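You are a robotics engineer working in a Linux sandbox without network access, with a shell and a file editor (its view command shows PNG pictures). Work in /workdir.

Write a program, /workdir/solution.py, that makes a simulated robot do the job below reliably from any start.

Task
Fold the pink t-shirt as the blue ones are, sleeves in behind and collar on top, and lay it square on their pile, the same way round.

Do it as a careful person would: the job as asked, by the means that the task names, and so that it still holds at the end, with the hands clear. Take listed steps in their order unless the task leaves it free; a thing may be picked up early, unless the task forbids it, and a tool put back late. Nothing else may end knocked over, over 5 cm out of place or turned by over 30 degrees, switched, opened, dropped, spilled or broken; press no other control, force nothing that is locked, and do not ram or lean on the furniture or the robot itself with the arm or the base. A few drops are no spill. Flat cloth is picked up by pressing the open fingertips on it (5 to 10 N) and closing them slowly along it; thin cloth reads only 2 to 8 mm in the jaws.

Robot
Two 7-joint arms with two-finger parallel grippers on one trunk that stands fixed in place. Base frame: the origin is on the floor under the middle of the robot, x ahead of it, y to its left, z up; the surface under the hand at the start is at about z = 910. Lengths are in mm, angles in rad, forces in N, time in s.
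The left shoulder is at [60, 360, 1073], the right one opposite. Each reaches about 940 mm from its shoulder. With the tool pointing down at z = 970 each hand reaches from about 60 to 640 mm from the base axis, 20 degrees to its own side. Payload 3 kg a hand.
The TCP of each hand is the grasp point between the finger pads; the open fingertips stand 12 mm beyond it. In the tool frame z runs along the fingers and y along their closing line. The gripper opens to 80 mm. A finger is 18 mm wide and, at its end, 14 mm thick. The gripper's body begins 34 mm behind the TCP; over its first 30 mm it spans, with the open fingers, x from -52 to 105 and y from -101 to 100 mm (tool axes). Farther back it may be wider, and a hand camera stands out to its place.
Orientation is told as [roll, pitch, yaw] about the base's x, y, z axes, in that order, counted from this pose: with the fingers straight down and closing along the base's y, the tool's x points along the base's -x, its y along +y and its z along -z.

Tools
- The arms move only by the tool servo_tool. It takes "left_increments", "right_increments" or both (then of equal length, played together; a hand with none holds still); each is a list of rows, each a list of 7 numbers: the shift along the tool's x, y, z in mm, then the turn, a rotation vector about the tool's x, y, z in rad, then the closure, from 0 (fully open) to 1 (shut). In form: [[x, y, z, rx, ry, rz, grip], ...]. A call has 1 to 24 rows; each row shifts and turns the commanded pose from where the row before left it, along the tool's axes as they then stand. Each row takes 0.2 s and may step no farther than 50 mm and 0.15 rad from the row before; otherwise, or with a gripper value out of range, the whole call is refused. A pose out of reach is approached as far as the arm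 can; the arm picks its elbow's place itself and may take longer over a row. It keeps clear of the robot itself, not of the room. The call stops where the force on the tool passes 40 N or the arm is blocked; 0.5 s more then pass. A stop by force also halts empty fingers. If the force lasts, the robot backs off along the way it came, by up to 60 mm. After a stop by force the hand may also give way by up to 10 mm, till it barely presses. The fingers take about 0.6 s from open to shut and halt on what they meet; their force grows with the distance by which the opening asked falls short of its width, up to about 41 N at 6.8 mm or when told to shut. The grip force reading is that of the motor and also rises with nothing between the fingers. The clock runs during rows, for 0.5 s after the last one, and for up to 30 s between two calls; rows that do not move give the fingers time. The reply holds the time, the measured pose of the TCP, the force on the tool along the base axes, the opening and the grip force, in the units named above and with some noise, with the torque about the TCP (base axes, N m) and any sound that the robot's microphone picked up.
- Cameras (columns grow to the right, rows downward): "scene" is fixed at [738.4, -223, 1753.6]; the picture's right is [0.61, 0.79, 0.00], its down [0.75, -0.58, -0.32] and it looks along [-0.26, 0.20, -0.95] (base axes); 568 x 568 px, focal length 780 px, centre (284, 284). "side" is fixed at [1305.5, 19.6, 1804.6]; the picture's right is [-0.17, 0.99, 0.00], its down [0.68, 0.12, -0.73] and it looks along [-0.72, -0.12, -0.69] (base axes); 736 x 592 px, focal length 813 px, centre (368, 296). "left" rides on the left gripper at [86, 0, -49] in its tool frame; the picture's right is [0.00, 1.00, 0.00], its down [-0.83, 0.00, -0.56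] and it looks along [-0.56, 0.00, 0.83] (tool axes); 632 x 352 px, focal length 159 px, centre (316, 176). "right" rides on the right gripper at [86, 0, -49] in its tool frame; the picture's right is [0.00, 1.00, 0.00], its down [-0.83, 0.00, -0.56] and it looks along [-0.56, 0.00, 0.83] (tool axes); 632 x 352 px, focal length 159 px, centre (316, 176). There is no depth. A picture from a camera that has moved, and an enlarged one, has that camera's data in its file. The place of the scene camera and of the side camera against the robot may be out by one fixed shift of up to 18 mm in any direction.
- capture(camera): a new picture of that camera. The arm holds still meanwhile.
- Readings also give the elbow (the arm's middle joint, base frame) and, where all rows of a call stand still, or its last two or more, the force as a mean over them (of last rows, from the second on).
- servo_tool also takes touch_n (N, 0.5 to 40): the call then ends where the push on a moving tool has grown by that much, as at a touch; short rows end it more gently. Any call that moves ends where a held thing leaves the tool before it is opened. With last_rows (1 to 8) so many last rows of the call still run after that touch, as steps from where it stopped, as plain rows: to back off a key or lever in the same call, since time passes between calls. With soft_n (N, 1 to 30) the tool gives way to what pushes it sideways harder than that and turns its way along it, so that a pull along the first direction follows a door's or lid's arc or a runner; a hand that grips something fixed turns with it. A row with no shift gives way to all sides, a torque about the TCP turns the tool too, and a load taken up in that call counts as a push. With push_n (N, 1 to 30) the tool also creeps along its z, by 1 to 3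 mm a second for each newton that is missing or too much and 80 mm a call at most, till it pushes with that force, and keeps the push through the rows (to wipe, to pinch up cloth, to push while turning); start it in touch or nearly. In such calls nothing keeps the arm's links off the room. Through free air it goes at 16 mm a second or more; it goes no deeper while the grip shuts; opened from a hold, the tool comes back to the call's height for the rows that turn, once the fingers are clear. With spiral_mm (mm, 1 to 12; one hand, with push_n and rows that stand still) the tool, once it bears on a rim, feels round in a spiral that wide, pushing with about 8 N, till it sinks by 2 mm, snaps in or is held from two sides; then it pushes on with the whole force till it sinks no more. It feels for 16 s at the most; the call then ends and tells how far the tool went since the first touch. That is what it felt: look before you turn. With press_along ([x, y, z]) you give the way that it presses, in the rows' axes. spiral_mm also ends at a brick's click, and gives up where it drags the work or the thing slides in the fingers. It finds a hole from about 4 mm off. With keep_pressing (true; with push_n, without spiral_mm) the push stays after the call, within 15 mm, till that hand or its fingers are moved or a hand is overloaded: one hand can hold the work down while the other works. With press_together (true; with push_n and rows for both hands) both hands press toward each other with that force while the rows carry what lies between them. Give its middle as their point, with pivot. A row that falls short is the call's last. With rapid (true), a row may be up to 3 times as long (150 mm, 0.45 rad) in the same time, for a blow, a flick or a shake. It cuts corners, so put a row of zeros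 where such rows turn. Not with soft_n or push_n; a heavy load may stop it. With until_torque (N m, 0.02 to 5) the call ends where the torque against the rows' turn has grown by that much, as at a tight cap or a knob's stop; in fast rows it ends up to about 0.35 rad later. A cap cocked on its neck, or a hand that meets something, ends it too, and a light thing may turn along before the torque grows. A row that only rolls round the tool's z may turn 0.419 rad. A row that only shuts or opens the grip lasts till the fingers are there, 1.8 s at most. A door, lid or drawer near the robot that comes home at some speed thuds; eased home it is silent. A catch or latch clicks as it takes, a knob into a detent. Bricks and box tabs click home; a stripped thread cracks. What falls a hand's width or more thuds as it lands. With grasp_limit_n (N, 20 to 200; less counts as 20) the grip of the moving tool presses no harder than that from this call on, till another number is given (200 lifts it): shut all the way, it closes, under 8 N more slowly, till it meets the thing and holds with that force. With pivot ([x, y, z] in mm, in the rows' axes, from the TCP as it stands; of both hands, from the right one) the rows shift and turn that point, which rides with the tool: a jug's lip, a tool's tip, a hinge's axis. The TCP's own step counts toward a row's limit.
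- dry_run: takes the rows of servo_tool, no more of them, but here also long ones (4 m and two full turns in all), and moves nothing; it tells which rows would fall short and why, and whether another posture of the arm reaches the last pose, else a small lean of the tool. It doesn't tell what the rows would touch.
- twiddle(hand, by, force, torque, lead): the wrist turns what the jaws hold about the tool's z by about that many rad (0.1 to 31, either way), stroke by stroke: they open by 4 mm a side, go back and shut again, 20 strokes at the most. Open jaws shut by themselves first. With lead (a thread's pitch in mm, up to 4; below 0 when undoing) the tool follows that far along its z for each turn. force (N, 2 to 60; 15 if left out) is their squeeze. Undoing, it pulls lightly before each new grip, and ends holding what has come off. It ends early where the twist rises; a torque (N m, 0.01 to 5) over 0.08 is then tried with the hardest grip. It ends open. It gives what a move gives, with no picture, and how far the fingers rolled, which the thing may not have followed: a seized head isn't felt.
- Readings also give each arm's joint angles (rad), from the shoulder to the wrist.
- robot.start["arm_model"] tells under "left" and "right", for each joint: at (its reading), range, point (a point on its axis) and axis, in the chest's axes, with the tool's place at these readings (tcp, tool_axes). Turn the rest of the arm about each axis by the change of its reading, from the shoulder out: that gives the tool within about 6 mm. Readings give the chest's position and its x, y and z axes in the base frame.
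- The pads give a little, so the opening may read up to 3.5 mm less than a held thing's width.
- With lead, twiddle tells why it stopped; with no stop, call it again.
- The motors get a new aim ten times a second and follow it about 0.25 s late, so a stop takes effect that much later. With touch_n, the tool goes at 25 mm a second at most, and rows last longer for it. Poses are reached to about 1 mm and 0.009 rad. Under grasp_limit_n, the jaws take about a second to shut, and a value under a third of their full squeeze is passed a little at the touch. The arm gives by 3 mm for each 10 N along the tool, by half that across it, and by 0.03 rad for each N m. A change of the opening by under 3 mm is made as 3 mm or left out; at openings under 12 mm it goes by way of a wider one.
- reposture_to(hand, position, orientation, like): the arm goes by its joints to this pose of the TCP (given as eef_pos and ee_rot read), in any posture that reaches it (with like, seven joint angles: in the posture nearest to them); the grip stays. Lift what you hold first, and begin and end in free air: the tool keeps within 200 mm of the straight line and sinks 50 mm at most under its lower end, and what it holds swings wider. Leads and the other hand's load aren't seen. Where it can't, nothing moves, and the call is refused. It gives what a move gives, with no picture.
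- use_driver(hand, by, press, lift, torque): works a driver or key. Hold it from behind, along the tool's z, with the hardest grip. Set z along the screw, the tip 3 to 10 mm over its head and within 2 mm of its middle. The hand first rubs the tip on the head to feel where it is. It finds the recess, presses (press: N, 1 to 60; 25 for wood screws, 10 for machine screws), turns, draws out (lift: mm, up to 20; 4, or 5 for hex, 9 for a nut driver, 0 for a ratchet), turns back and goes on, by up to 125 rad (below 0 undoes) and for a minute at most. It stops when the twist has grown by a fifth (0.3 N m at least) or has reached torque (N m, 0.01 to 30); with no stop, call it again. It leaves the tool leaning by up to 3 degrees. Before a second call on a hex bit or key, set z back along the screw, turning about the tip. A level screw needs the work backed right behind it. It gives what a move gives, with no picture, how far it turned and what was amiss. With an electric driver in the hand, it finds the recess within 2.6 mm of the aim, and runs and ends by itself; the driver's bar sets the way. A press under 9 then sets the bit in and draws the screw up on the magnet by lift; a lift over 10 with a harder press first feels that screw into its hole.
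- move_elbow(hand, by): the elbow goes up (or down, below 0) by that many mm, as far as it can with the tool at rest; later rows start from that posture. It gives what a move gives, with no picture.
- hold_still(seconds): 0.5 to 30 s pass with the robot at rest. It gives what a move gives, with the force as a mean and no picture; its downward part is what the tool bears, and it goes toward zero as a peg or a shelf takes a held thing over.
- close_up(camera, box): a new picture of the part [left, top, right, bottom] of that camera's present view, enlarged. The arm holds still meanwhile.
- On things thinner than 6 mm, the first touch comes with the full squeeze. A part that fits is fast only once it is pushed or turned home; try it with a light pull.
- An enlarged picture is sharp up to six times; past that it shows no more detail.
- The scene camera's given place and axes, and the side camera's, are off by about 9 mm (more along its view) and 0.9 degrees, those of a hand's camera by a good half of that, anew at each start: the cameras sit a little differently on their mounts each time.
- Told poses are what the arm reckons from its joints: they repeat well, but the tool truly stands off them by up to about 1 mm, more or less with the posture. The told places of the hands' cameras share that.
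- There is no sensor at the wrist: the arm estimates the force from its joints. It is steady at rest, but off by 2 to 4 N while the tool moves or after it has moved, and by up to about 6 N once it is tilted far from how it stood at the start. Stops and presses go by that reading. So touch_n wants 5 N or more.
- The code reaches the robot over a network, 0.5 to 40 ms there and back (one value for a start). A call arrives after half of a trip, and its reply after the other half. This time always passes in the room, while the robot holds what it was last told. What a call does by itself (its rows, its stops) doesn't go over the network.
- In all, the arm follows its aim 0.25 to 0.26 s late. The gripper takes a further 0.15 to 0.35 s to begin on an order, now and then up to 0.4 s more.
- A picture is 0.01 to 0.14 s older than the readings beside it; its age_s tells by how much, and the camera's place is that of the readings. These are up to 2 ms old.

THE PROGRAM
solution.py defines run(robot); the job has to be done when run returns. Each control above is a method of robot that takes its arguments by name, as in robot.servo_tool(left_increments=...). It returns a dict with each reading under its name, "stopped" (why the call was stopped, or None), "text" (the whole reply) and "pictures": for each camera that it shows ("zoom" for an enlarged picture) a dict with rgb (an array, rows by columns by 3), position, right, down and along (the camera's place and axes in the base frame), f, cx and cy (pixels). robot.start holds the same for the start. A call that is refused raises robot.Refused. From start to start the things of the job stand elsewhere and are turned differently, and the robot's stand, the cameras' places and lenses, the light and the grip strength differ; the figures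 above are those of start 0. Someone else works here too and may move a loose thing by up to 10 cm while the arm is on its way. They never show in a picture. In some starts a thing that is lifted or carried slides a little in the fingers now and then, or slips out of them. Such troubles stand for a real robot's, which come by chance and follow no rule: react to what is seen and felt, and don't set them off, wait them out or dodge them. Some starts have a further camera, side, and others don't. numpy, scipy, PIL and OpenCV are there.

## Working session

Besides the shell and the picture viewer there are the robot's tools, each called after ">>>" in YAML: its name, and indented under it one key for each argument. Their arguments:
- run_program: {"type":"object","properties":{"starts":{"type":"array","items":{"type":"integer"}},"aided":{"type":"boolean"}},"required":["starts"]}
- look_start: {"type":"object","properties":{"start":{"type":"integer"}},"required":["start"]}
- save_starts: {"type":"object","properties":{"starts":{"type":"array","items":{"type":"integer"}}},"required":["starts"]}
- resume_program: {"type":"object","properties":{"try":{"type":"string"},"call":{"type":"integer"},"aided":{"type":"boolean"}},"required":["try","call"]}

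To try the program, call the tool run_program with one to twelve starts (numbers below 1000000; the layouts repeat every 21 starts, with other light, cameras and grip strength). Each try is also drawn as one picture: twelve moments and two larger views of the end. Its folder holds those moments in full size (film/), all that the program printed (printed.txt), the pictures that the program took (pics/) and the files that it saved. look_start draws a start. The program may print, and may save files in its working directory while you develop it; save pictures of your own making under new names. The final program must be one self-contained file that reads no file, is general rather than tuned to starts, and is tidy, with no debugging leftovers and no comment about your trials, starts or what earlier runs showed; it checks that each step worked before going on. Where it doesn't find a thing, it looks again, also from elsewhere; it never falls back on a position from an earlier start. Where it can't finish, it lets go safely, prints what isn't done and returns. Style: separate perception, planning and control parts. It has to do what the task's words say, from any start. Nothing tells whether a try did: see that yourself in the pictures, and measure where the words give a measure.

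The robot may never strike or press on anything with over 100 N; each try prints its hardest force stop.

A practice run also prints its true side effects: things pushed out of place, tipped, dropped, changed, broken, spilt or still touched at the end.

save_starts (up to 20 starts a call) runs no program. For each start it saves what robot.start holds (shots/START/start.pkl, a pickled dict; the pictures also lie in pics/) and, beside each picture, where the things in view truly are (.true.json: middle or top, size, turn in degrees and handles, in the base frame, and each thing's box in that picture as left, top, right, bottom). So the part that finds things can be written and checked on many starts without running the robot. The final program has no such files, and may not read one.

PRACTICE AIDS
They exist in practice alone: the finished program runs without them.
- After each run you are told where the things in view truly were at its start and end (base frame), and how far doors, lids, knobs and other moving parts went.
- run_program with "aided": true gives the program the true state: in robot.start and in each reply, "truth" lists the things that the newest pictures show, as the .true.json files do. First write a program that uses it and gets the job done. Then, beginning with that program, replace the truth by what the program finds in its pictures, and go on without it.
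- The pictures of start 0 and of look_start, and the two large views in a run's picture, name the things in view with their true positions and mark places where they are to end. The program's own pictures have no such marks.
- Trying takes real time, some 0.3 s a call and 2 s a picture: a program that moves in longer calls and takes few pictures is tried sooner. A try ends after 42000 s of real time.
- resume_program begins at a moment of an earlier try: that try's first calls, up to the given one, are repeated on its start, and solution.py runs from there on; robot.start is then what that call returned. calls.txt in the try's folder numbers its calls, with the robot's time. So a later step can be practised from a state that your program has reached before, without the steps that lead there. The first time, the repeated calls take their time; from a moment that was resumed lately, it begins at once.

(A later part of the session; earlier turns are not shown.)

```bash
cd /workdir && cat src/0_head.py src/1_perception.py
```

```text
"""Fold the pink t-shirt as the blue ones are and lay it on their pile.

The heap is opened by a sleeve, laid out from its shoulders and then from its
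hem, so that it lies flat on its face. Both sides and sleeves are folded in,
the hem is folded up to the shoulders, and the packet is turned over onto the
pile. Every step is checked in a top view from a hand camera. A shirt that does
not lie neatly on the pile is taken off by its collar and folded anew.

Lengths are in mm and angles in rad, in the base frame. Places on the shirt
are (along, across): from the back of the neck toward the hem, and to the left.
"""
import itertools
from dataclasses import dataclass

import cv2
import numpy as np
from scipy import ndimage
from scipy.optimize import least_squares
from scipy.spatial.transform import Rotation

HANDS = ("left", "right")
SIDE = {"left": 1, "right": -1}
OTHER = {"left": "right", "right": "left"}
UP = np.array([0.0, 0.0, 1.0])
NOMINAL_TABLE = 910.0

SHIRT_LENGTH = 417.0
NECK_TIP = 16.0
SLEEVE_OUT = 178.0
HALF_SHIRT = np.array([(0, 0), (-4, 25), (-NECK_TIP, 50), (-1, 75), (20, 130), (43, 180), (82, 243), (168, 203),
                       (162, 160), (SHIRT_LENGTH, 158)], float)
SHIRT = np.vstack([HALF_SHIRT, HALF_SHIRT[:0:-1] * [1, -1]])


class Setback(Exception):
    """A step did not work; the shirt has to be looked at afresh."""


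class FellShort(Setback):
    """An arm did not get to its goal, though nothing touched it."""


class GiveUp(Exception):
    """The job cannot be finished."""


# ---------------------------------------------------------------- geometry

def unit(vector):
    return np.asarray(vector, float) / np.linalg.norm(vector)


def direction(angle):
    return np.array([np.cos(angle), np.sin(angle)])


def angle_of(vector):
    return np.arctan2(vector[1], vector[0])


def wrap(angle):
    return (angle + np.pi) % (2 * np.pi) - np.pi


def left_of(vector):
    return np.stack([-vector[..., 1], vector[..., 0]], -1)


def distance(a, b):
    return np.linalg.norm(np.asarray(a) - b, axis=-1)


def at_height(point, z):
    return np.array([point[0], point[1], z], float)


def rotation(vector):
    return cv2.Rodrigues(np.array(vector, float))[0]


def resample(polygon, step):
    """Evenly spaced points round a closed polygon."""
    closed = np.vstack([polygon, polygon[:1]])
    run = np.r_[0, np.cumsum(distance(closed[1:], closed[:-1]))]
    marks = np.arange(0, run[-1], step)
    return np.column_stack([np.interp(marks, run, closed[:, k]) for k in (0, 1)])


@dataclass
class Frame:
    """A place and a heading on the table."""
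    origin: np.ndarray
    heading: float

    @property
    def axes(self):
        ahead = direction(self.heading)
        return np.array([ahead, left_of(ahead)])

    def at(self, along, across=0.0):
        return self.world([along, across])

    def world(self, points):
        return self.origin + np.asarray(points, float) @ self.axes

    def local(self, points):
        return (np.asarray(points, float) - self.origin) @ self.axes.T


def orientation(roll, pitch, yaw):
    return Rotation.from_euler("xyz", [roll, pitch, yaw]).as_matrix() @ np.diag([-1.0, 1.0, -1.0])


def tool(camera_side, tilt=0.0):
    """Fingers down, camera toward the given heading; a tilt swings the tips that way."""
    return orientation(0, tilt, camera_side - np.pi)


def camera_side(axes):
    """Heading of the camera side of a tool that points roughly down."""
    hinge = np.cross(axes[:, 2], -UP)
    size = np.linalg.norm(hinge)
    if size > 1e-9:
        axes = rotation(hinge / size * np.arctan2(size, -axes[2, 2])) @ axes
    return angle_of(axes[:, 0])


def blend(hand, first, last, share):
    """An orientation between two others, turning the way that the wrist allows."""
    middle = -0.9 * SIDE[hand]
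    yaws = [middle + wrap(camera_side(axes) - np.pi - middle) for axes in (first, last)]
    leans = [Rotation.from_matrix(axes @ orientation(0, 0, yaw).T).as_rotvec()
             for axes, yaw in zip((first, last), yaws)]
    lean = leans[0] + (leans[1] - leans[0]) * share
    return rotation(lean) @ orientation(0, 0, yaws[0] + (yaws[1] - yaws[0]) * share)


# -------------------------------------------------------------- perception

MAP_CORNER = np.array([1150.0, 600.0])
MAP_SHAPE = (980, 1450)
TABLE_GREY = 80.0


def to_pixels(points, step=1):
    """Column and row of table points in a top view."""
    return ((MAP_CORNER - np.asarray(points, float)) / step)[..., ::-1]


def to_table(pixels, step=1):
    return MAP_CORNER - np.asarray(pixels, float)[..., ::-1] * step


def sample(image, points):
    """Values of a top view at table points."""
    pixels = np.moveaxis(to_pixels(points)[..., ::-1], -1, 0)
    return ndimage.map_coordinates(image, pixels, output=float, order=1)


class Picture:
    """A hand camera's picture; mount is that camera's shift and turn on its hand."""

    def __init__(self, hand, data, mount):
        self.hand, self.rgb, self.mount = hand, data["rgb"], mount
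        self.told_origin = np.array(data["position"], float)
        self.told_axes = np.array([data["right"], data["down"], data["along"]], float).T
        self.lens = np.array([[data["f"], 0, data["cx"] - 0.5], [0, data["f"], data["cy"] - 0.5], [0, 0, 1]])

    @property
    def origin(self):
        return self.told_origin + self.told_axes @ self.mount[:3]

    def homography(self, z):
        """From points of the level plane at height z to pixels."""
        axes = self.told_axes @ rotation(self.mount[3:])
        return self.lens @ axes.T @ np.column_stack([[1, 0, 0], [0, 1, 0], UP * z - self.origin])

    def project(self, points, z):
        return cv2.perspectiveTransform(np.array([points], float), self.homography(z))[0]

    def cast(self, pixels, z):
        return cv2.perspectiveTransform(np.array([pixels], float), np.linalg.inv(self.homography(z)))[0]

    def from_above(self, z, step=1, rows=1.0):
        """The top view of the plane at height z, and where this picture covers it."""
        warp = self.homography(z) @ np.array([[0, -step, MAP_CORNER[0]], [-step, 0, MAP_CORNER[1]], [0, 0, 1]])
        size = (MAP_SHAPE[1] // step, MAP_SHAPE[0] // step)
        usable = np.zeros(self.rgb.shape[:2], np.uint8)
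        usable[2:int(len(usable) * rows) - 2, 2:-2] = 1
        image = cv2.warpPerspective(self.rgb, warp, size, flags=cv2.WARP_INVERSE_MAP | cv2.INTER_LINEAR)
        seen = cv2.warpPerspective(usable, warp, size, flags=cv2.WARP_INVERSE_MAP | cv2.INTER_NEAREST)
        depth = warp[2, 0] * np.arange(size[0]) + warp[2, 1] * np.arange(size[1])[:, None] + warp[2, 2]
        return image, (seen > 0) & (depth > 20)


def table_colour(picture):
    """The colour that the bare table has in a wide picture."""
    image, seen = picture.from_above(NOMINAL_TABLE, step=10)
    colours = image[seen] + 3.0
    places = to_table(np.argwhere(seen)[:, ::-1], 10)
    bare = (colours.max(1) < np.minimum(1.6 * colours.min(1), 200)) & (places[:, 0] > 400) & (places[:, 1] < 200)
    logs = np.log(colours[bare] if bare.sum() > 50 else picture.rgb.reshape(-1, 3) + 3.0)
    level = logs.mean(1, keepdims=True)
    return np.exp(np.median(logs - level, 0) + np.median(level))


def top_view(pictures, z, colour=None):
    """One top view from a wide picture and enlarged parts of it, with the table's colour made a neutral grey."""
    wide, seen = pictures[0].from_above(z)
    view = (wide * seen[..., None]).astype(np.float32)
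    for picture in pictures[1:]:
        part, seen = picture.from_above(z)
        ours, theirs = part[seen].astype(float), wide[seen].astype(float)
        fair = (np.maximum(ours, theirs).max(1) < 245) & (theirs.min(1) > 10)
        if fair.any():
            view[seen] = ours * theirs[fair].sum(0) / ours[fair].sum(0)
    colour = table_colour(pictures[0]) if colour is None else colour
    return view * (TABLE_GREY / colour).astype(np.float32)


def table_texture(picture, z):
    """The fine pattern of the bare table in a coarse top view, and where it is trustworthy."""
    image, seen = picture.from_above(z, step=2, rows=0.72)
    image = image.astype(np.float32) + 4
    smooth = cv2.GaussianBlur(image, (0, 0), 2)
    places = to_table(np.dstack(np.meshgrid(np.arange(seen.shape[1]), np.arange(seen.shape[0]))), 2)
    seen &= distance(places, picture.origin[:2]) < 1.3 * (picture.origin[2] - z)
    seen &= (smooth.max(2) < 1.5 * smooth.min(2)) & (smooth.max(2) < 240) & (places[..., 0] > 330)
    grey = np.log(image.mean(2))
    pattern = cv2.GaussianBlur(grey, (0, 0), 1) - cv2.GaussianBlur(grey, (0, 0), 5)
    return pattern, ndimage.minimum_filter(seen, 25)


def match_texture(first, second, search, radius=12):
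    """Pairs of table points at which two top views show the same pattern."""
    span = radius + search
    both = np.pad((first[1] & second[1])[span:-span, span:-span], span).astype(np.uint8)
    spots = cv2.goodFeaturesToTrack(first[0], 40, 0.01, 14, mask=both, blockSize=15)
    pairs = []
    for column, row in [] if spots is None else spots[:, 0].astype(int):
        patch = first[0][row - radius:row + radius + 1, column - radius:column + radius + 1]
        area = second[0][row - span:row + span + 1, column - span:column + span + 1]
        score = cv2.matchTemplate(area, patch, cv2.TM_CCOEFF_NORMED).astype(float)
        peak = np.array(np.unravel_index(score.argmax(), score.shape))
        if score.max() < 0.7 or peak.min() == 0 or peak.max() == 2 * search:
            continue
        near = score[peak[0] - 1:peak[0] + 2, peak[1] - 1:peak[1] + 2]
        slope = np.array([near[2, 1] - near[0, 1], near[1, 2] - near[1, 0]]) / 2
        mixed = (near[2, 2] + near[0, 0] - near[0, 2] - near[2, 0]) / 4
        bend = np.array([[np.diff(near[:, 1], 2)[0], mixed], [mixed, np.diff(near[1], 2)[0]]])
        if np.linalg.eigvalsh(bend)[1] < -0.02:
            shift = peak - search - np.linalg.solve(bend, slope)
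            pairs.append(to_table([(column, row), (column + shift[1], row + shift[0])], 2))
    return np.array(pairs)


def calibrate(pictures):
    """Both cameras' mounts and the table's height, such that all pictures agree on the table."""
    spread = np.array([5, 5, 5, 0.008, 0.008, 0.008])

    def apply(guess):
        mounts = {"left": guess[:6] * spread, "right": guess[6:12] * spread}
        for picture in pictures:
            picture.mount = mounts[picture.hand]
        return mounts, NOMINAL_TABLE + 5 * guess[12]

    def misfit(guess, links):
        z = apply(guess)[1]
        return np.concatenate([(a.cast(in_a, z) - b.cast(in_b, z)).ravel() for a, in_a, b, in_b in links] + [guess])

    best = np.zeros(13)
    for search, tolerance in ((12, 3.0), (4, 1.0), (4, 1.0)):
        table = apply(best)[1]
        textures = [(picture, table_texture(picture, table)) for picture in pictures]
        links = []
        for (a, first), (b, second) in itertools.combinations(textures, 2):
            pairs = match_texture(first, second, search)
            if len(pairs):
                links.append((a, a.project(pairs[:, 0], table), b, b.project(pairs[:, 1], table)))
        best = least_squares(misfit, best, loss="cauchy", f_scale=tolerance, args=(links,)).x
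    return apply(best)


def hues(view):
    """Logarithms of red and of blue against green."""
    red, green, blue = np.moveaxis(np.log(cv2.GaussianBlur(view, (0, 0), 1) + 4), -1, 0)
    return red - green, blue - green


def disc(size):
    return cv2.getStructuringElement(cv2.MORPH_ELLIPSE, (size, size))


def without_specks(mask):
    return cv2.morphologyEx(mask.astype(np.uint8), cv2.MORPH_OPEN, np.ones((3, 3)))


def largest_patch(mask, least_area):
    """The largest connected part of a mask with its holes filled, or None."""
    mask = without_specks(mask)
    contours = cv2.findContours(mask, cv2.RETR_EXTERNAL, cv2.CHAIN_APPROX_NONE)[0]
    contour = max(contours, key=cv2.contourArea, default=None)
    if contour is None or cv2.contourArea(contour) < least_area:
        return None
    return cv2.drawContours(np.zeros_like(mask), [contour], 0, 1, cv2.FILLED)


def pink_pixels(view):
    red, blue = hues(view)
    return (0.4 * red + blue > 0.24) & (red > 0.06) & (blue > 0.08)


def blue_pixels(view):
    red, blue = hues(view)
    return (blue - red > 0.42) & (red < -0.15)


def cardboard_pixels(view):
    red, blue = hues(view)
    tan = ndimage.uniform_filter((red - blue > 0.2) & (blue < -0.1) & (blue > -0.4), 9, output=float) > 0.6
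    return ndimage.maximum_filter(ndimage.minimum_filter(tan, 41), 41)


class Cloth:
    """A garment in a top view: its outline, anticlockwise in steps of 1 mm, and what lies along it."""

    def __init__(self, view, plain, mask):
        self.view, self.plain, self.mask = view, plain, mask
        self.area = float(mask.sum())
        self.depth = cv2.distanceTransform(mask, cv2.DIST_L2, 5) - cv2.distanceTransform(1 - mask, cv2.DIST_L2, 5)
        self.centre = to_table(np.argwhere(mask).mean(0)[::-1])
        contour = cv2.findContours(mask, cv2.RETR_EXTERNAL, cv2.CHAIN_APPROX_NONE)[0][0][:, 0]
        outline = resample(ndimage.gaussian_filter1d(to_table(contour), 1.5, axis=0, mode="wrap"), 1.0)
        if (left_of(outline) * np.roll(outline, -1, 0)).sum() < 0:
            outline = outline[::-1]
        self.outline = outline
        smooth = ndimage.gaussian_filter1d(outline, 4, axis=0, mode="wrap")
        tangent = np.roll(smooth, -3, 0) - np.roll(smooth, 3, 0)
        self.inward = left_of(tangent) / np.linalg.norm(tangent, axis=1, keepdims=True)
        before, after = outline - np.roll(outline, 12, 0), np.roll(outline, -12, 0) - outline
        self.turn = np.arctan2((left_of(before) * after).sum(1), (before * after).sum(1))
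        peaks = self.turn == ndimage.maximum_filter1d(self.turn, 25, mode="wrap")
        self.corners = np.flatnonzero(peaks & (self.turn > 0.55))
        grey = np.log(view.sum(2) + 10)
        band = sample(grey, smooth[:, None] + self.inward[:, None] * np.arange(26)[:, None])
        band = ndimage.gaussian_filter(band, (4, 0.8), mode=("wrap", "nearest"))
        self.stitch = (np.minimum(band[:, 3:17], band[:, 11:25]) - band[:, 7:21]).max(1)

    def point(self, index):
        return self.outline[index % len(self.outline)]

    def nearest(self, point):
        return int(distance(self.outline, point).argmin())

    def outward(self, index, span=12):
        return -left_of(unit(self.point(index + span) - self.point(index - span)))

    def blossom(self):
        """The table points at which the white blossom of the print shows."""
        inside, level = self.mask > 0, self.view[..., :2].min(2)
        pale = largest_patch(inside & ~self.plain & (level > 1.2 * np.median(level[inside & self.plain])), 1000)
        if pale is None:
            return np.zeros((0, 2))
        return to_table(np.argwhere(cv2.morphologyEx(pale, cv2.MORPH_OPEN, disc(25)))[:, ::-1])

    def flower(self, least_area=2000):
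        """The middle of the blossom, or None if too little of it shows."""
< truncated lines 368-382 >
...     marked = ndimage.minimum_filter1d(ndimage.maximum_filter1d(marked, gap, mode="wrap"), gap, mode="wrap")
        start = int(marked.argmin())
        labels, count = ndimage.label(np.roll(marked, -start))
        return [(np.flatnonzero(labels == k) + start) % len(marked) for k in range(1, count + 1)]


def find_cloth(view, pixels):
    """The garment of one colour, with the pale sheen that lies between its folds, or None."""
    plain = pixels(view)
    between = cv2.morphologyEx(without_specks(plain), cv2.MORPH_CLOSE, disc(25)) > 0
    mask = largest_patch(plain | (between & (view.min(2) > 1.25 * TABLE_GREY)), 6000)
    return None if mask is None else Cloth(view, plain, mask)


def find_collar(cloth):
    """The shirt's frame and the outline index at the back of the neck, or None."""
    count, found = len(cloth.outline), []
    for first, last in itertools.permutations(cloth.corners, 2):
        length = (last - first) % count
        a, b = cloth.point(first), cloth.point(last)
        if not (85 < length < 135 and 80 < distance(a, b) < 120):
            continue
        frame = Frame((a + b) / 2, angle_of(left_of(b - a)))
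        arc = frame.local(cloth.point(np.arange(first, first + length)))
        depth = arc[:, 0].max()
        hollow = np.abs(arc[:, 0] - depth * (1 - (2 * arc[:, 1] / distance(a, b)) ** 2)).mean()
        shoulders = frame.local(cloth.point(np.array([first - 45, last + 45])))
        seam = cloth.stitch[np.arange(first + 15, first + length - 15) % count]
        if (4 < depth < 32 and hollow < 3.5 and np.median(seam) > 0.02 and shoulders[:, 0].min() > 5
                and np.abs(shoulders[:, 1]).min() > 58):
            middle = (first + length // 2) % count
            found.append((hollow, Frame(frame.at(NECK_TIP), frame.heading), middle))
    return min(found, key=lambda item: item[0])[1:] if found else None


def find_hem(cloth):
    """Outline indices of the hem's right and left corner, seen from the collar, or None."""
    count = len(cloth.outline)
    for run in sorted(cloth.stitched_runs(25), key=len, reverse=True):
        for trim in range(0, len(run) - 200, 10):
            for part in (run[trim:], run[:len(run) - trim], run[trim // 2:len(run) - trim // 2]):
                a, b = cloth.outline[part[[15, -15]]]
                frame = Frame((a + b) / 2, angle_of(-left_of(b - a)))
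                if np.ptp(frame.local(cloth.outline[part[15:-15]])[:, 0]) > 28:
                    continue
                around = np.arange(part[0] - 70, part[0] + len(part) + 70) % count
                local = frame.local(cloth.outline[around])
                right, left = (local @ [1, -1]).argmax(), (local @ [1, 1]).argmax()
                width = local[left, 1] - local[right, 1]
                if 265 < width < 345 and (cloth.stitch[around[right:left]] > 0.03).mean() > 0.75:
                    return around[right], around[left]
    return None


def has_open_shoulders(cloth, collar):
    frame, neck = collar
    return np.abs(frame.local(cloth.point(np.array([neck - 160, neck + 160])))[:, 1]).min() > 120


def find_cuffs(cloth):
    """The nearer corner of each short stitched edge, with how much that edge looks like a sleeve's end (0 to 1)."""
    count, cuffs = len(cloth.outline), {}
    for first, last in itertools.permutations(cloth.corners, 2):
        if not 50 < (last - first) % count < 115:
            continue
        edge = np.arange(first + 8, first + (last - first) % count - 8) % count
        points = cloth.outline[edge]
        bow = np.abs((points - points[0]) @ left_of(unit(points[-1] - points[0]))).max()
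        quality = (cloth.stitch[edge] > 0.04).mean() * np.exp(-bow / 12) * min(cloth.turn[[first, last]].min(), 1.0)
        nearer = min((first, last), key=lambda corner: cloth.point(corner)[0])
        cuffs[nearer] = max(cuffs.get(nearer, 0.0), quality)
    return cuffs


def rank_corners(cloth):
    """Corners to open the shirt by: those of sleeves first, then those that stick out."""
    cuffs = find_cuffs(cloth)
    return sorted(cloth.corners, reverse=True, key=lambda corner: (
        4 * cuffs.get(corner, 0.0) + cloth.turn[corner] / 2 + distance(cloth.point(corner), cloth.centre) / 200))


def edge_offsets(cloth, frame, stations):
    """How far the cloth reaches to the left and to the right of a frame's axis at each station."""
    across = np.arange(-330, 331.0)
    grid = np.dstack(np.meshgrid(stations, across, indexing="ij"))
    covered = sample(cloth.mask, frame.world(grid)) > 0.5
    return {hand: np.where(covered, side * across, -np.inf).max(1) for hand, side in SIDE.items()}


def end_offsets(cloth, frame, stations):
    """Where the cloth begins and ends along a frame's axis at each station across it."""
    along = np.arange(-200, 560.0)
    grid = np.dstack(np.meshgrid(along, stations))
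    covered = sample(cloth.mask, frame.world(grid)) > 0.5
    return np.where(covered, along, np.inf).min(1), np.where(covered, along, -np.inf).max(1)


def align_to_sides(cloth, frame, first, last):
    """The frame moved onto the line midway between the cloth's sides."""
    stations = np.linspace(first, last, 20)
    for _ in range(2):
        edges = edge_offsets(cloth, frame, stations)
        if not np.isfinite(edges["left"]).all():
            break
        slope, offset = np.polyfit(stations, (edges["left"] - edges["right"]) / 2, 1)
        frame = Frame(frame.at(0, offset), frame.heading + np.arctan(slope))
    return frame


class ShirtFit:
    """The outline of a flat shirt fitted to the cloth, and by how much each part of the cloth misses it."""

    PARTS = {"collar": [(0, 0), (-4, 25), (-11, 48), (-1, 75), (9, 100), (20, 130)],
             "side": [(along, 159) for along in range(200, 361, 32)],
             "corner": [(392, 157), (410, 149), (414, 130)],
             "hem": [(SHIRT_LENGTH, across) for across in (20, 60, 100)]}

    def __init__(self, cloth):
        marks = {name: np.vstack([points, np.array(points) * [1, -1]]) for name, points in self.PARTS.items()}
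        inner = np.array([point for point in itertools.product(range(0, 420, 20), range(-240, 241, 20))
                          if cv2.pointPolygonTest(SHIRT.astype(np.float32), point, False) > 0])
        rough = max((Frame(cloth.centre - inner[:, 0].mean() * direction(heading), heading)
                     for heading in np.arange(-np.pi, np.pi, 0.1)),
                    key=lambda frame: sample(cloth.mask, frame.world(inner)).sum())
        every = np.vstack(list(marks.values()))
        best = least_squares(lambda guess: sample(cloth.depth, Frame(guess[:2], guess[2] / 200).world(every)),
                             [*rough.origin, 200 * rough.heading], loss="cauchy", f_scale=6).x
        self.frame = Frame(best[:2], best[2] / 200)
        self.misses = {name: np.abs(sample(cloth.depth, self.frame.world(points))).max() for name, points in marks.items()}
        self.sleeve_reach = min(reach.max() for reach in edge_offsets(cloth, self.frame, np.arange(70, 150, 10)).values())

    @property
    def body_is_flat(self):
        return self.misses["side"] < 14 and self.misses["corner"] < 23 and self.misses["hem"] < 14

    @property
    def is_flat(self):
        return self.body_is_flat and self.misses["collar"] < 14 and self.sleeve_reach > SLEEVE_OUT


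def follow_collar(cloth, frame):
    """The shirt's frame, brought to where its collar now is, or None if the shirt is out of shape."""
    collar = find_collar(cloth)
    if collar is None:
        return frame if abs(frame.local(cloth.outline)[:, 0].min() + NECK_TIP) < 15 else None
    neck = collar[0]
    if abs(wrap(neck.heading - frame.heading)) > 0.25:
        return None
    if distance(neck.origin, frame.origin) > 25:
        return Frame(neck.origin, frame.heading)
    return Frame(neck.origin, angle_of(frame.at(SHIRT_LENGTH) - neck.origin))


def far_corners(cloth, frame):
    """Outline indices of the cloth's right and left corner at the far end of a frame."""
    local = frame.local(cloth.outline)
    return int((local @ [1, -0.8]).argmax()), int((local @ [1, 0.8]).argmax())


def near_corners(cloth, frame):
    """The same at the near end, left corner first."""
    return far_corners(cloth, Frame(frame.origin, frame.heading + np.pi))


def left_side(cloth, frame):
    """Outline indices of a spread shirt's left hem corner and of a place on that side just short of the sleeve."""
    corner = far_corners(cloth, frame)[1]
    return corner + 5, corner + 235


def is_strip(cloth, frame):
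    """Whether the shirt lies at its full length with both sides folded in."""
    reach = np.array(list(edge_offsets(cloth, frame, np.arange(50, 391, 10)).values()))
    hem = end_offsets(cloth, frame, [-50, 0, 50])[1]
    return reach.min() > 55 and reach.max() < 114 and np.abs(hem - SHIRT_LENGTH).max() < 28


@dataclass
class Packet:
    """A folded shirt; its frame is at its middle, and its print is given in that frame."""
    frame: Frame
    length: float
    width: float
    flower: np.ndarray = None

    def corners(self):
        return self.frame.world(np.array([(1, 1), (-1, 1), (-1, -1), (1, -1)]) * [self.length, self.width] / 2)

    def beyond(self, points):
        """How far points lie outside the packet's rectangle."""
        return (np.abs(self.frame.local(points)) - [self.length / 2, self.width / 2]).max(-1)

    def is_under(self, cloth):
        return min(self.beyond(cloth.centre), self.beyond(cloth.outline).min()) < -15


def measure_packet(cloth, heading):
    frame = align_to_sides(cloth, Frame(cloth.centre, heading), -75, 60)
    edges = edge_offsets(cloth, frame, np.linspace(-75, 60, 12))
    along = frame.local(cloth.outline)[:, 0]
    middle = Frame(frame.at((along.max() + along.min()) / 2), frame.heading)
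    flower = cloth.flower()
    return Packet(middle, np.ptp(along), float(np.median(edges["left"] + edges["right"])),
                  None if flower is None else middle.local(flower))


def find_pile(view):
    """The top shirt of the pile, heading for its collar. Its print lies toward the fold."""
    cloth = find_cloth(view, blue_pixels)
    flower = None if cloth is None else cloth.flower()
    if flower is None:
        return None
    box = cv2.boxPoints(cv2.minAreaRect(cloth.outline.astype(np.float32)))
    axis = max(np.roll(box, 1, 0) - box, key=lambda side: unit(side) @ (cloth.centre - flower))
    return measure_packet(cloth, angle_of(axis))


def moved_pile(view, pile):
    """The pile at its new place, if a view in which its print shows says that it was moved; else None."""
    cloth = find_cloth(view, blue_pixels)
    flower = None if cloth is None else cloth.flower(3400)
    shift = np.zeros(2) if flower is None else flower - pile.frame.world(pile.flower)
    if np.linalg.norm(shift) < 15:
        return None
    return Packet(Frame(pile.frame.origin + shift, pile.frame.heading), pile.length, pile.width, pile.flower)


def hanging_offset(views, frame):
    """How far the lower end of the hanging packet is to the left of a frame. Each hand's view shows the edge on its side."""
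    reach = {}
    for hand, view in views.items():
        cloth = find_cloth(view, pink_pixels)
        reach[hand] = 0.0 if cloth is None else (SIDE[hand] * frame.local(cloth.outline)[:, 1]).max()
    return (reach["left"] - reach["right"]) / 2 if 140 < sum(reach.values()) < 240 else 0.0


def is_foldable(cloth, packet):
    """Whether the half-folded shirt is square enough to go on the pile."""
    return (185 < packet.length < 236 and 155 < packet.width < 218 and packet.beyond(cloth.outline).max() < 24
            and cloth.area > 0.82 * packet.length * packet.width)


def creased_share(cloth, packet):
    """The part of a packet's plain top, below the collar, that lies in narrow dark valleys."""
    plain = ndimage.minimum_filter(cloth.plain & (cloth.depth > 8), 13)
    shade = cv2.GaussianBlur(np.log(cloth.view[..., 0] + 10), (0, 0), 1.5)
    spots = to_table(np.argwhere(plain)[:, ::-1])
    spots = spots[packet.frame.local(spots)[:, 0] < packet.length / 2 - 80]
    banks = [np.minimum(sample(shade, spots + 6 * direction(angle)), sample(shade, spots - 6 * direction(angle)))
             for angle in np.arange(4) * np.pi / 4]
    return np.mean(np.max(banks, 0) - sample(shade, spots) > 0.08)


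def packet_faults(cloth, pile):
    """What is wrong with the shirt as it lies on the pile."""
    packet = measure_packet(cloth, pile.frame.heading)
    outline = pile.frame.local(cloth.outline)
    overhang = np.array([outline.max(0), -outline.min(0)]) - [pile.length / 2, pile.width / 2]
    wanted_flower = [pile.flower[0] + (packet.length - pile.length) / 2, pile.flower[1]]
    checks = {"its size is not that of the others": max(abs(packet.length - pile.length - 4), abs(packet.width - pile.width - 5)) > 24,
              "it is not square on the pile": np.abs(overhang).max() > 26 or abs(packet.frame.heading - pile.frame.heading) > 0.14,
              "a part sticks out": packet.beyond(cloth.outline).max() > 15,
              "it is not folded square": cloth.area < 0.85 * packet.length * packet.width,
              "its collar is not on top in the middle": packet.flower is None or distance(packet.flower, wanted_flower) > 28,
              "it is creased": creased_share(cloth, packet) > 0.025}
    return [fault for fault, found in checks.items() if found]


def pile_height(pictures, table):
    """Height of the print on the pile, from where several pictures see its whole blossom."""
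    rays = []
    for picture in pictures:
        cloth = find_cloth(top_view([picture], table + 40), blue_pixels)
        flower = None if cloth is None else cloth.flower(3400)
        if flower is not None:
            spot = at_height(flower, table + 40)
            rays.append((spot, (spot - picture.origin) / (spot[2] - picture.origin[2])))
    if len(rays) < 2:
        return None
    spots, slopes = np.array(rays).transpose(1, 0, 2)
    rises = np.arange(-30.0, 70.0)
    points = spots[:, :2] + rises[:, None, None] * slopes[:, :2]
    scatter = distance(points, np.median(points, axis=1, keepdims=True)).sum(1)
    return table + 40 + rises[scatter.argmin()]


def find_table_edge(view, pile):
    """The table's near edge, as a frame that heads onto the table. It has a bright trim."""
    grey = np.log(view.min(2) + 10)
    nearest = min(pile.corners(), key=lambda corner: corner[0])
    along = np.arange(-140.0, 40.0)
    grid = np.dstack(np.meshgrid(along, np.arange(-600.0, -60.0, 10), indexing="ij"))
    best = (0.35, Frame(nearest, 0.0))
    for heading in np.arange(-0.12, 0.121, 0.01):
        frame = Frame(nearest, heading)
        strip = sample(grey, frame.world(grid))
        contrast = np.percentile(strip[:-12] - strip[12:], 40, axis=1)
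        if contrast.max() > best[0]:
            best = (contrast.max(), Frame(frame.at(along[contrast.argmax()] + 5), heading))
    return best[1]
```

```bash
cd /workdir && sed -n 226,250p src/1_perception.py; cat src/2_planning.py
```

```text
            return np.zeros((0, 2))
        return to_table(np.argwhere(cv2.morphologyEx(pale, cv2.MORPH_OPEN, disc(25)))[:, ::-1])

    def flower(self, least_area=2000):
        """The middle of the blossom, or None if too little of it shows."""
        blossom = self.blossom()
        return blossom.mean(0) if len(blossom) > least_area else None

    def is_still_at(self, point, view):
        """Whether a new view shows the cloth round a point as this one does."""
        near = point + np.array(list(itertools.product(range(-48, 49, 4), repeat=2)))
        depth = sample(self.depth, near)
        pink = sample(pink_pixels(view).astype(np.uint8), near) > 0.5
        inside, outside = pink[depth > 8], pink[depth < -20]
        return inside.sum() >= 0.5 * len(inside) and outside.sum() <= 0.5 * len(outside)

    def stitched_runs(self, gap):
        """Stretches of the outline with a seam just inside, as arrays of indices."""
        marked = self.stitch > 0.03
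        marked = ndimage.minimum_filter1d(ndimage.maximum_filter1d(marked, gap, mode="wrap"), gap, mode="wrap")
        start = int(marked.argmin())
        labels, count = ndimage.label(np.roll(marked, -start))
        return [(np.flatnonzero(labels == k) + start) % len(marked) for k in range(1, count + 1)]


# ---------------------------------------------------------------- planning

SHOULDERS = {hand: np.array([60.0, 360.0 * side, 1073.0]) for hand, side in SIDE.items()}
UPPER_ARM, FOREARM, WRIST_OFFSET, WRIST_TO_TCP = 326.6, 392.8, 88.0, 207.0
CAMERA_ON_TOOL = np.array([86.0, 0.0, -49.0])
FINGERTIP = 12.0
HOVER = 80.0
TILTS = sorted(np.arange(-0.36, 0.61, 0.03), key=abs)
CLOSE_TILTS = {"left": -0.25, "right": -0.16}  # keep the wrists apart when the hands work side by side
PILE_TILTS = {"left": -0.14, "right": -0.2}

HEAP_AREA, OPEN_AREA = 36000.0, 95000.0
HEM_HOLD = 370.0  # where along the shirt a side is taken near the hem
HEM_FOLD, SLEEVE_FOLD = 86.0, 84.0  # the side folds' distance from the middle
SLEEVE_PULL = 20.0  # a sleeve is drawn this far toward the collar, which straightens the side
WIDEST = 98.0  # what lies farther from the middle is a bulge
BRUSH_HEIGHT = 13.0
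HEM_LANDING = 52.0  # the fingers bring the hem this near to the collar's tips
FOLD_CREEP = 17.0  # pinching the fold makes the collar's half longer by this
FOLD_FLOP = 44.0  # the pinched fold falls this far from the fingers
LAY_HEIGHT = 35.0  # the fold is let go this far above the pile
LANDING_TURN, LANDING_GAIN = -0.03, 0.8  # the packet is aimed against its usual skew and against the one seen


@dataclass
class Pose:
    """A goal for a hand; what is left out stays as it is."""
    position: np.ndarray = None
    axes: np.ndarray = None
    grip: float = None


def posture(hand, position, axes):
    """How far the wrist is from the shoulder at this pose, and how far the last joint is turned."""
    fingers = axes[:, 2]
    flange = position - WRIST_TO_TCP * fingers - SHOULDERS[hand]
    forearm = flange
    for _ in range(4):
        offset = unit(forearm - (forearm @ fingers) * fingers)
        wrist = flange - WRIST_OFFSET * offset
        span = np.linalg.norm(wrist)
        bend = np.arccos(np.clip((FOREARM ** 2 + span ** 2 - UPPER_ARM ** 2) / (2 * FOREARM * span), -1, 1))
        slope = np.arcsin(wrist[2] / span) - bend + 0.212
        forearm = at_height(unit(wrist[:2]) * np.cos(slope), np.sin(slope))
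    return span, SIDE[hand] * np.arctan2(np.cross(offset, axes[:, 0]) @ fingers, -offset @ axes[:, 0])


def in_reach(hand, position, axes):
    span, roll = posture(hand, position, axes)
    return 215 < span < 705 and abs(wrap(roll + 0.8)) < 2.45


def can_pinch(hand, point, axes, surface):
    position = at_height(point, surface + FINGERTIP)
    return in_reach(hand, position, axes) and in_reach(hand, position - HOVER * axes[:, 2], axes)


def reaching_out(hand, position, axes, span=685):
    """The pose with the fingers swung away from the shoulder, or toward it, as far as the reach demands."""
    hinge = np.cross(unit(at_height(position - SHOULDERS[hand], 0)), UP) * np.sign(posture(hand, position, axes)[0] - 400)
    for swing in np.arange(0, 1.2, 0.03):
        swung = rotation(hinge * swing) @ axes
        if 218 < posture(hand, position, swung)[0] < span:
            break
    return Pose(position, swung)


def plan_pinch(hand, point, closing, surface, camera=None, lean=0.0, scoop=np.eye(3), onward=()):
    """A pose to pinch at a point, closing about along a heading, or None if it or an onward point is out of reach."""
    options = []
    for turn, flip in itertools.product((0, 0.25, -0.25, 0.5, -0.5), (1, -1)):
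        side = closing + turn + flip * np.pi / 2
        if camera is None or np.cos(side - camera) > -0.2:
            options += [(abs(tilt - lean) + 0.5 * abs(turn) - 0.1 * np.cos(side), side, tilt) for tilt in TILTS]
    for _, side, tilt in sorted(options):
        axes = scoop @ tool(side, tilt)
        if all(can_pinch(hand, spot, axes, surface) for spot in (point, *onward)):
            return Pose(at_height(point, surface + FINGERTIP), axes)
    return None


def scooping(outward, roll):
    """The turn that lowers the outer finger at an edge of the cloth."""
    return rotation(at_height(left_of(outward), 0) * roll)


def plan_close_pinches(points, closing, surface, roll=0.0):
    """Poses for two hands side by side, cameras outward and wrists leaning apart, or None."""
    line = points["left"] - points["right"]
    for rolled in (roll, roll / 2, 0.0):
        lean, options = scooping(direction(closing), rolled), []
        for turn in (0, 0.15, -0.15, 0.3, -0.3, 0.45, -0.45):
            sides = {hand: closing + turn + side * np.pi / 2 for hand, side in SIDE.items()}
            gap = line @ direction(sides["left"])
            choices = [[(tilt, axes) for tilt in TILTS for axes in [lean @ tool(sides[hand], tilt)]
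                        if can_pinch(hand, points[hand], axes, surface)] for hand in HANDS]
            for (left, left_axes), (right, right_axes) in itertools.product(*choices):
                wrists = gap - 280 * (left + right)
                if gap > 112 and wrists > 232:
                    cost = left ** 2 + 1.5 * right ** 2 + turn ** 2 + max(0.0, 254 - wrists) / 150
                    options.append((cost, left_axes, right_axes))
        if options:
            best = min(options, key=lambda option: option[0])[1:]
            return {hand: Pose(at_height(points[hand], surface + FINGERTIP + 4), axes) for hand, axes in zip(HANDS, best)}
    return None


def plan_lookout(hand, point, height):
    """A pose that puts the hand's camera as nearly above a point as the arm allows."""
    axes = tool(0, 0.55)
    camera = at_height(point, height)
    camera[0] = max(camera[0], 500)
    while posture(hand, camera - axes @ CAMERA_ON_TOOL, axes)[0] > 685:
        camera[:2] += 10 * unit(SHOULDERS[hand][:2] - camera[:2])
    return Pose(camera - axes @ CAMERA_ON_TOOL, axes, 0.0)


def parking(hand, busy_at=(0.0, 0.0)):
    """Where an idle hand waits, well to its own side of the place at which the other works."""
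    aside = max(430 - 90 * SIDE[hand], 330 + busy_at[1] * SIDE[hand])
    return Pose(np.array([430.0, aside * SIDE[hand], 1250.0]), tool(SIDE[hand] * np.pi / 2), 0.6)


def plan_arc(start, end, rise):
    """Points of half an ellipse from one place over to another."""
    turns = np.linspace(0, np.pi, 11)[1:]
    return [start + (end - start) * (1 - np.cos(turn)) / 2 + UP * rise * np.sin(turn) for turn in turns]


def plan_swing(hand, start, goal, rise):
    """Poses along such an arc, turning evenly."""
    arc = plan_arc(start.position, goal.position, rise)
    return [reaching_out(hand, point, blend(hand, start.axes, goal.axes, k / len(arc))) for k, point in enumerate(arc, 1)]


def is_near(pose, pinch):
    """Whether cloth taken at a pinch still lies on the table enough to be put back."""
    shift = pose.position - pinch.position
    return shift[2] < 200 and np.linalg.norm(shift[:2]) < 400


class Room:
    """The free part of the table."""

    def __init__(self, edge, pile, cardboard):
        self.edge, self.pile, self.cardboard = edge, pile, cardboard
        taken = cv2.fillConvexPoly(np.zeros(MAP_SHAPE, np.uint8), to_pixels(pile.corners()).astype(np.int32), 1)
        from_pile = cv2.distanceTransform(1 - taken, cv2.DIST_L2, 5)
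        from_cardboard = cv2.distanceTransform((~cardboard).astype(np.uint8), cv2.DIST_L2, 5)
        self.space = np.minimum(from_pile - 35, from_cardboard)
        self.left_limit = pile.corners()[:, 1].max()

    def clearance(self, points, overhang=0.0):
        points = np.asarray(points, float).reshape(-1, 2)
        on_table = np.minimum(self.edge.local(points)[:, 0] + overhang, self.left_limit - points[:, 1])
        return np.minimum(on_table, sample(self.space, points))

    def is_free(self, spot):
        """Whether the fingers can press on the table at a spot."""
        return self.pile.beyond(spot) > 40 and self.edge.local(spot)[0] > 5 and spot[1] < self.left_limit

    def suits(self, frame):
        """Whether a flat shirt can be folded where it lies."""
        hem = {hand: frame.at(SHIRT_LENGTH - 15, 69 * side) for hand, side in SIDE.items()}
        return (abs(wrap(frame.heading - 0.4)) < 0.4 and self.clearance(frame.world(SHIRT[[0, 9, 10]]), 25).min() > 0
                and plan_close_pinches(hem, frame.heading, NOMINAL_TABLE) is not None)

    def work_place(self):
        """Where the shirt is best laid out: clear of everything and within both hands' reach."""
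        rim = resample(SHIRT, 25)
        needs = [("left", (410, 70), 775), ("right", (410, -70), 775), ("left", (20, 70), 770),
                 ("left", (400, 140), 830), ("right", (400, -140), 830)]
        places = []
        for heading, ahead, y in itertools.product(np.arange(0.2, 0.71, 0.05), range(24, 200, 6), range(-450, 60, 10)):
            frame = Frame(self.edge.at(ahead, y - self.edge.origin[1]), heading)
            cramped = sum(weight * max(0.0, 14 - self.clearance(frame.world(rim), overhang).min())
                          for weight, overhang in ((4, 14), (1.5, 0)))
            far = max(distance(frame.world(place), SHOULDERS[hand][:2]) - reach for hand, place, reach in needs)
            places.append((cramped + max(2.5 * far, far, -30) + 200 * abs(heading - 0.42) + 0.05 * abs(y + 150), frame))
        return min(places, key=lambda place: place[0])[1]


def spreading_steps(cloth, done, room, place):
    """Steps toward a flat shirt after those done, the best first: their names, and where on the outline to take the cloth.

    Laying the shirt from one end smooths the other end; hanging it from a side opens the folds along that side.
    One that lies on its back is laid crosswise, so that laying it from its hem turns it over.
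    """
    if room.pile.is_under(cloth):
        return
    hem, collar = find_hem(cloth), find_collar(cloth)
    last, is_open = done[-1] if done else None, cloth.area > OPEN_AREA
    was_laid = last in ("shoulders", "hem")
    if was_laid and is_open and cloth.flower() is not None:
        yield "crosswise", left_side(cloth, place)
    if not was_laid or cloth.area > 0.9 * OPEN_AREA:
        from_collar = collar and has_open_shoulders(cloth, collar)
        hem_turn = {"shoulders": 0.0, "crosswise": np.pi / 2}.get(last)
        if last == "hem" and not from_collar and done[-3:] != ["hem"] * 3:
            hem_turn = 0.0
        if is_open and hem_turn is not None:
            yield "hem", hem or far_corners(cloth, Frame(place.origin, place.heading + hem_turn))
        if is_open and hem and done[-3:] != ["hem"] * 3:
            if not from_collar or (ShirtFit(cloth).body_is_flat and done[-2:] != ["hem"] * 2):
                yield "hem", hem
        if from_collar:
            yield "shoulders", (collar[1] - 135, collar[1] + 135)
        if hem and last != "hem":
            yield "hem", hem
    if cloth.area < HEAP_AREA and done[-2:] != ["pull"] * 2:
        yield "pull", rank_corners(cloth)
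    ends = near_corners(cloth, place)
    if np.ptp(place.local(cloth.outline[list(ends)])[:, 1]) > 210 and done[-3:] != ["side"] * 3:
        yield "side", ends


def plan_spreading(cloth, done, tried, room, place):
    """The best step that has not been tried too often in vain. Hanging the shirt by a corner is always left."""
    for step, holds in spreading_steps(cloth, done, room, place):
        if tried.count(step) < 3:
            return step, holds
    return "hang", list(np.roll(rank_corners(cloth), -(tried.count("hang") // 2)))


def crowded_hand(spots):
    """The hand that would come too near the other's forearm at these spots, or None."""
    gaps = {hand: distance(np.linspace(SHOULDERS[OTHER[hand]][:2], spots[OTHER[hand]]), spots[hand]).min() for hand in HANDS}
    return min(gaps, key=gaps.get) if min(gaps.values()) < 135 else None


def plan_landing(pile, turn):
    """The frame along which the packet is laid on the pile, turned about its fold."""
    fold = Frame(pile.frame.at(1 - pile.length / 2), pile.frame.heading + turn)
    return Frame(fold.at(pile.length / 2), fold.heading)


def plan_hanging_pinch(spot, outward, room, place, pile_top, table):
    """Hand, pinch and drift for taking the shirt at its edge, or None.

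    On the table one finger scoops the edge up. On the pile, which that would drag along, both close along the edge.
    """
    on_pile = room.pile.beyond(spot) < -8
    hands = ("right", "left") if spot[1] < 270 else ("left",)
    for hand, camera in itertools.product(hands, (place.heading + np.pi, None)):
        if on_pile:
            pinch = plan_pinch(hand, spot, angle_of(left_of(outward)), pile_top, camera)
            if pinch:
                return hand, pinch, np.zeros(2)
        elif room.is_free(spot):
            pinch = plan_pinch(hand, spot, angle_of(outward), table, camera, scoop=scooping(outward, 0.12))
            if pinch:
                return hand, pinch, -23 * outward
    return None


def plan_draw(hand, place, surface):
    """Poses that lay a shirt, hanging from one hand, across the work place toward that hand's side."""
    first, last = {"left": (-110, 190), "right": (170, -260)}[hand]
    return [reaching_out(hand, at_height(place.at(170, across), surface + rise), tool(place.heading + np.pi))
            for across, rise in ((first, 500), (last, 25))]


def plan_pull(cloth, corner, room, surface):
    """Hand, pinch and goal for dragging a corner out of a heap onto free table, or None."""
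    tip = cloth.point(corner)
    outward = cloth.outward(corner, 20)
    spot = tip - 22 * outward
    away = angle_of(tip - cloth.centre)
    goals = [(abs(room.edge.local(goal)[0] - 190) + 2 * (355 - length), goal)
             for length in (355, 300, 245) for turn in np.arange(-0.9, 0.91, 0.1)
             for goal in [cloth.centre + length * direction(away + turn)]
             if distance(goal, tip) > 90 and room.clearance(np.linspace(spot, goal, 12)[3:]).min() > 25]
    for hand in sorted(HANDS, key=lambda hand: distance(spot, SHOULDERS[hand][:2])):
        pinch = plan_pinch(hand, spot, angle_of(outward), surface)
        for _, goal in sorted(goals, key=lambda item: item[0]) if pinch else []:
            turn = np.clip(wrap(angle_of(goal - spot) - angle_of(outward)), -0.9, 0.9)
            axes = tool(camera_side(pinch.axes) + turn)
            if can_pinch(hand, goal, axes, surface):
                return hand, pinch, Pose(at_height(goal, surface), axes)
    return None


def plan_side_fold(cloth, frame, side):
    """What one side of the face-down shirt needs next, as a name and the point on its outline, or None."""
    stations = np.arange(30.0, 401.0, 5)
    edges = edge_offsets(cloth, frame, stations)
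    reach = edges[side]
    at_hem = stations == HEM_HOLD
    if reach[at_hem][0] > 122:
        return "hem", frame.at(HEM_HOLD, SIDE[side] * reach[at_hem][0])
    local = frame.local(cloth.outline) * [1, SIDE[side]]
    if reach[stations < 190].max() > 125:
        along, across = local[np.where(local[:, 0] < 190, local @ [-0.35, 1], -np.inf).argmax()]
        return "sleeve", frame.at(along + 8, SIDE[side] * across)
    excess = np.minimum(reach - WIDEST, reach + edges[OTHER[side]] - 2 * WIDEST + 2)
    if excess.max() > 0:
        bulge = np.clip(np.average(stations, weights=np.maximum(excess - excess.max() + 6, 0)), 60, 385)
        return "bulge", frame.at(bulge, SIDE[side] * reach[np.abs(stations - bulge) < 45].max())
    return None


def plan_side_pinch(side, spot, closing, surface, goal):
    """The hand and pose that do best at a side of the shirt: upright, and closing along the given heading."""
    options = [(hand, plan_pinch(hand, spot, closing, surface, onward=[goal])) for hand in (side, OTHER[side])]
    return min((option for option in options if option[1]), default=None,
               key=lambda option: round(option[1].axes[2, 2] - 0.3 * abs(option[1].axes[:2, 1] @ direction(closing)), 2))


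def plan_fetch(cloth, index, hand, least, room, surface):
    """Hand, pinch and goal for dragging a part of the outline, by some least way, to where the given hand gets at it."""
    wanted = cloth.point(index)
    toward = unit(np.array([380.0, 300.0 * SIDE[hand]]) - wanted)
    length = np.clip(1.15 * (distance(wanted, SHOULDERS[hand][:2]) - 750), least, 260)
    leading = max((1, -1), key=lambda way: cloth.point(index + 50 * way) @ toward)
    for offset, helper in itertools.product(range(50, 500, 30), (OTHER[hand], hand)):
        outward = cloth.outward(index + leading * offset)
        spot = cloth.point(index + leading * offset) - 12 * outward
        pinch = plan_pinch(helper, spot, angle_of(outward), surface)
        if pinch and room.is_free(spot) and room.is_free(spot + length * toward):
            return helper, pinch, reaching_out(helper, at_height(spot + length * toward, surface), pinch.axes)
    return None


class Carry:
    """Poses for two hands that hold an edge of the cloth stretched across a frame."""

    def __init__(self, pinches, frame, width=None, tilts=CLOSE_TILTS):
        line = (pinches["left"].position - pinches["right"].position)[:2]
        self.frame, self.width = frame, width or np.linalg.norm(line)
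        turn = frame.heading - (angle_of(line) - np.pi / 2)
        if self.width < 200:
            self.axes = {hand: tool(frame.heading + side * np.pi / 2, tilts[hand]) for hand, side in SIDE.items()}
        else:
            lean = at_height(frame.axes[0], 0) * max(0.0, 270 - self.width) / 560
            self.axes = {hand: rotation(-SIDE[hand] * lean) @ tool(camera_side(pose.axes) + turn) for hand, pose in pinches.items()}

    def through(self, *stations):
        """Goals for both hands, from pairs of the distance along the frame and the height."""
        return {hand: [reaching_out(hand, at_height(self.frame.at(along, side * self.width / 2), z), self.axes[hand])
                       for along, z in stations] for hand, side in SIDE.items()}
```

```bash
cd /workdir && cat src/3_control.py
```

```text
# ----------------------------------------------------------------- control

PINCH_PUSH = 7.0
LAG = 35.0  # a hand that ends farther from its goal has fallen short


class Arms:
    """Moves, pinches and pictures."""

    def __init__(self, robot):
        self.robot = robot
        self.state = robot.start
        self.grip = {hand: 0.0 for hand in HANDS}
        self.mounts = {hand: np.zeros(6) for hand in HANDS}
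        self.pinched = {}

    @property
    def time(self):
        return self.state["t"]

    def pose(self, hand):
        position = np.array(self.state[hand + "_eef_pos"], float)
        return Pose(position, orientation(*self.state[hand + "_ee_rot"]), self.grip[hand])

    def holds(self, hand, thickness=0.8):
        return self.grip[hand] > 0.9 and self.state[hand + "_width"] > thickness

    def picture(self, hand, box=None):
        if box is None:
            data = self.robot.capture(camera=hand)["pictures"][hand]
        else:
            data = self.robot.close_up(camera=hand, box=[int(edge) for edge in box])["pictures"]["zoom"]
        return Picture(hand, data, self.mounts[hand])

    def follow(self, tracks, **options):
        """Run through one pose a row for each hand."""
        for first in range(0, max(map(len, tracks.values())), 24):
            rows = {}
            for hand, track in tracks.items():
                part = track[first:first + 24]
                rows[hand + "_increments"] = [
                    [*map(float, before.axes.T @ (after.position - before.position)),
                     *map(float, Rotation.from_matrix(before.axes.T @ after.axes).as_rotvec()), float(after.grip)]
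                    for before, after in zip([self.pose(hand)] + part, part)]
                self.grip[hand] = part[-1].grip
            try:
                self.state = self.robot.servo_tool(**rows, **options)
            except self.robot.Refused as reason:
                raise Setback(f"a move was refused: {reason}") from None
            if self.state["stopped"]:
                raise Setback(f"a move was stopped: {self.state['stopped']}")
            if any(distance(self.pose(hand).position, track[:first + 24][-1].position) > LAG for hand, track in tracks.items()):
                raise FellShort("a move fell short")

    def move(self, goals, step=45.0, **options):
        """Move the hands together, in straight lines through their goals, by at most step a row."""
        turn_step = 0.13
        if step > 45:
            turn_step, options = min(0.4, step / 300), dict(options, rapid=True)
        routes = {hand: route if isinstance(route, list) else [route] for hand, route in goals.items()}
        tracks = {hand: [self.pose(hand)] for hand in routes}
        for stage in zip(*routes.values()):
            legs, count = {}, 1
            for hand, goal in zip(routes, stage):
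                start = tracks[hand][-1]
                end = Pose(**{name: getattr(start, name) if value is None else value for name, value in vars(goal).items()})
                turns = [blend(hand, start.axes, end.axes, share) for share in np.linspace(0, 1, 5)]
                turn = 4 * max(Rotation.from_matrix(a.T @ b).magnitude() for a, b in zip(turns, turns[1:]))
                count = max(count, int(np.ceil(max(distance(start.position, end.position) / step, turn / turn_step))))
                legs[hand] = start, end
            for hand, (start, end) in legs.items():
                tracks[hand] += [Pose(start.position + (end.position - start.position) * share,
                                      blend(hand, start.axes, end.axes, share),
                                      start.grip + (end.grip - start.grip) * share)
                                 for share in np.arange(1, count + 1) / count]
        self.follow({hand: track[1:] for hand, track in tracks.items()}, **options)

    def travel(self, goals):
        """Move the empty hands through free air. An arm that is caught at a joint's end is freed first."""
        try:
            self.move(goals, step=90)
        except FellShort:
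            for hand, goal in goals.items():
                if distance(self.pose(hand).position, goal.position) > LAG:
                    self.reset_posture(hand)
            self.move(goals, step=90)

    def reset_posture(self, hand):
        start = self.robot.start
        try:
            self.state = self.robot.reposture_to(hand=hand, position=start[hand + "_eef_pos"],
                                                 orientation=start[hand + "_ee_rot"], like=start[hand + "_joint angles"])
        except self.robot.Refused as reason:
            print(f"The {hand} arm keeps its posture: {reason}.")

    def carry(self, goals, step=45.0):
        """Move with cloth in the fingers, and check that it is still there."""
        self.move(goals, step)
        if not all(self.holds(hand) for hand in goals):
            raise Setback("the cloth slipped out of the fingers")

    def hover(self, pinches, opening):
        """Bring the open hands over their pinches from above; an idle hand gets out of the way."""
        grip = 1 - opening / 80
        above = {hand: Pose(pose.position - HOVER * pose.axes[:, 2], pose.axes, grip) for hand, pose in pinches.items()}
        routes = {OTHER[hand]: [parking(OTHER[hand], pose.position)] * 2 for hand, pose in above.items()}
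        for hand, pose in above.items():
            aside = [0, 50 * SIDE[hand] * (len(pinches) - 1), 70]
            routes[hand] = [reaching_out(hand, pose.position + aside, pose.axes), pose]
        try:
            self.move(routes, step=90)
        except FellShort:
            self.move({hand: route[-1] for hand, route in routes.items()})

    def pinch(self, pinches, drift):
        """From the hover, press the open fingertips on the cloth and close them while the hands drift."""
        self.pinched = {}
        self.move({hand: Pose(pose.position + 8 * UP, pose.axes) for hand, pose in pinches.items()}, step=25)
        self.follow({hand: [self.pose(hand)] * 3 for hand in pinches}, push_n=PINCH_PUSH)
        try:
            self.follow({hand: self.closing(hand, 8, drift) for hand in pinches}, push_n=PINCH_PUSH)
        except Setback:
            # Cloth that buckles between the fingers can pass for a lost grip and end the call.
            self.follow({hand: self.closing(hand, 1, (0.0, 0.0)) for hand in pinches}, push_n=PINCH_PUSH)
        self.pinched = {hand: self.pose(hand) for hand in pinches}
        if not all(self.holds(hand) for hand in pinches):
            raise Setback("the fingers closed on nothing")

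    def closing(self, hand, rows, drift):
        """A track that shuts the fingers over so many rows. A hair of motion keeps each row to its usual length."""
        now = self.pose(hand)
        return [Pose(now.position + at_height(drift, 0) * min(1, k / rows) + 0.8 * (k % 2) * now.axes[:, 0],
                     now.axes, now.grip + (1 - now.grip) * min(1, (k + 1) / rows)) for k in range(rows + 3)]

    def release(self, hands, sweep=(0.0, 0.0), drift=(0.0, 0.0)):
        """Open the fingers while the hands drift, brush the edge that they held flat by the sweep, and rise."""
        routes, self.pinched = {}, {}
        for hand in hands:
            now = self.pose(hand)
            opening = [Pose(now.position + at_height(drift, 0) * share + 0.8 * (k % 2) * now.axes[:, 0], grip=0.6)
                       for k, share in enumerate((0.3, 0.8, 1, 1), 1)]
            start = opening[-1].position
            swept = start + at_height(sweep, 0.1 * np.linalg.norm(sweep))
            way = ((start + swept) / 2, swept, swept - 45 * now.axes[:, 2], swept - 45 * now.axes[:, 2] + 45 * UP)
            routes[hand] = opening + [reaching_out(hand, point, now.axes, 703) for point in way]
        if routes:
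            self.move(routes)
```

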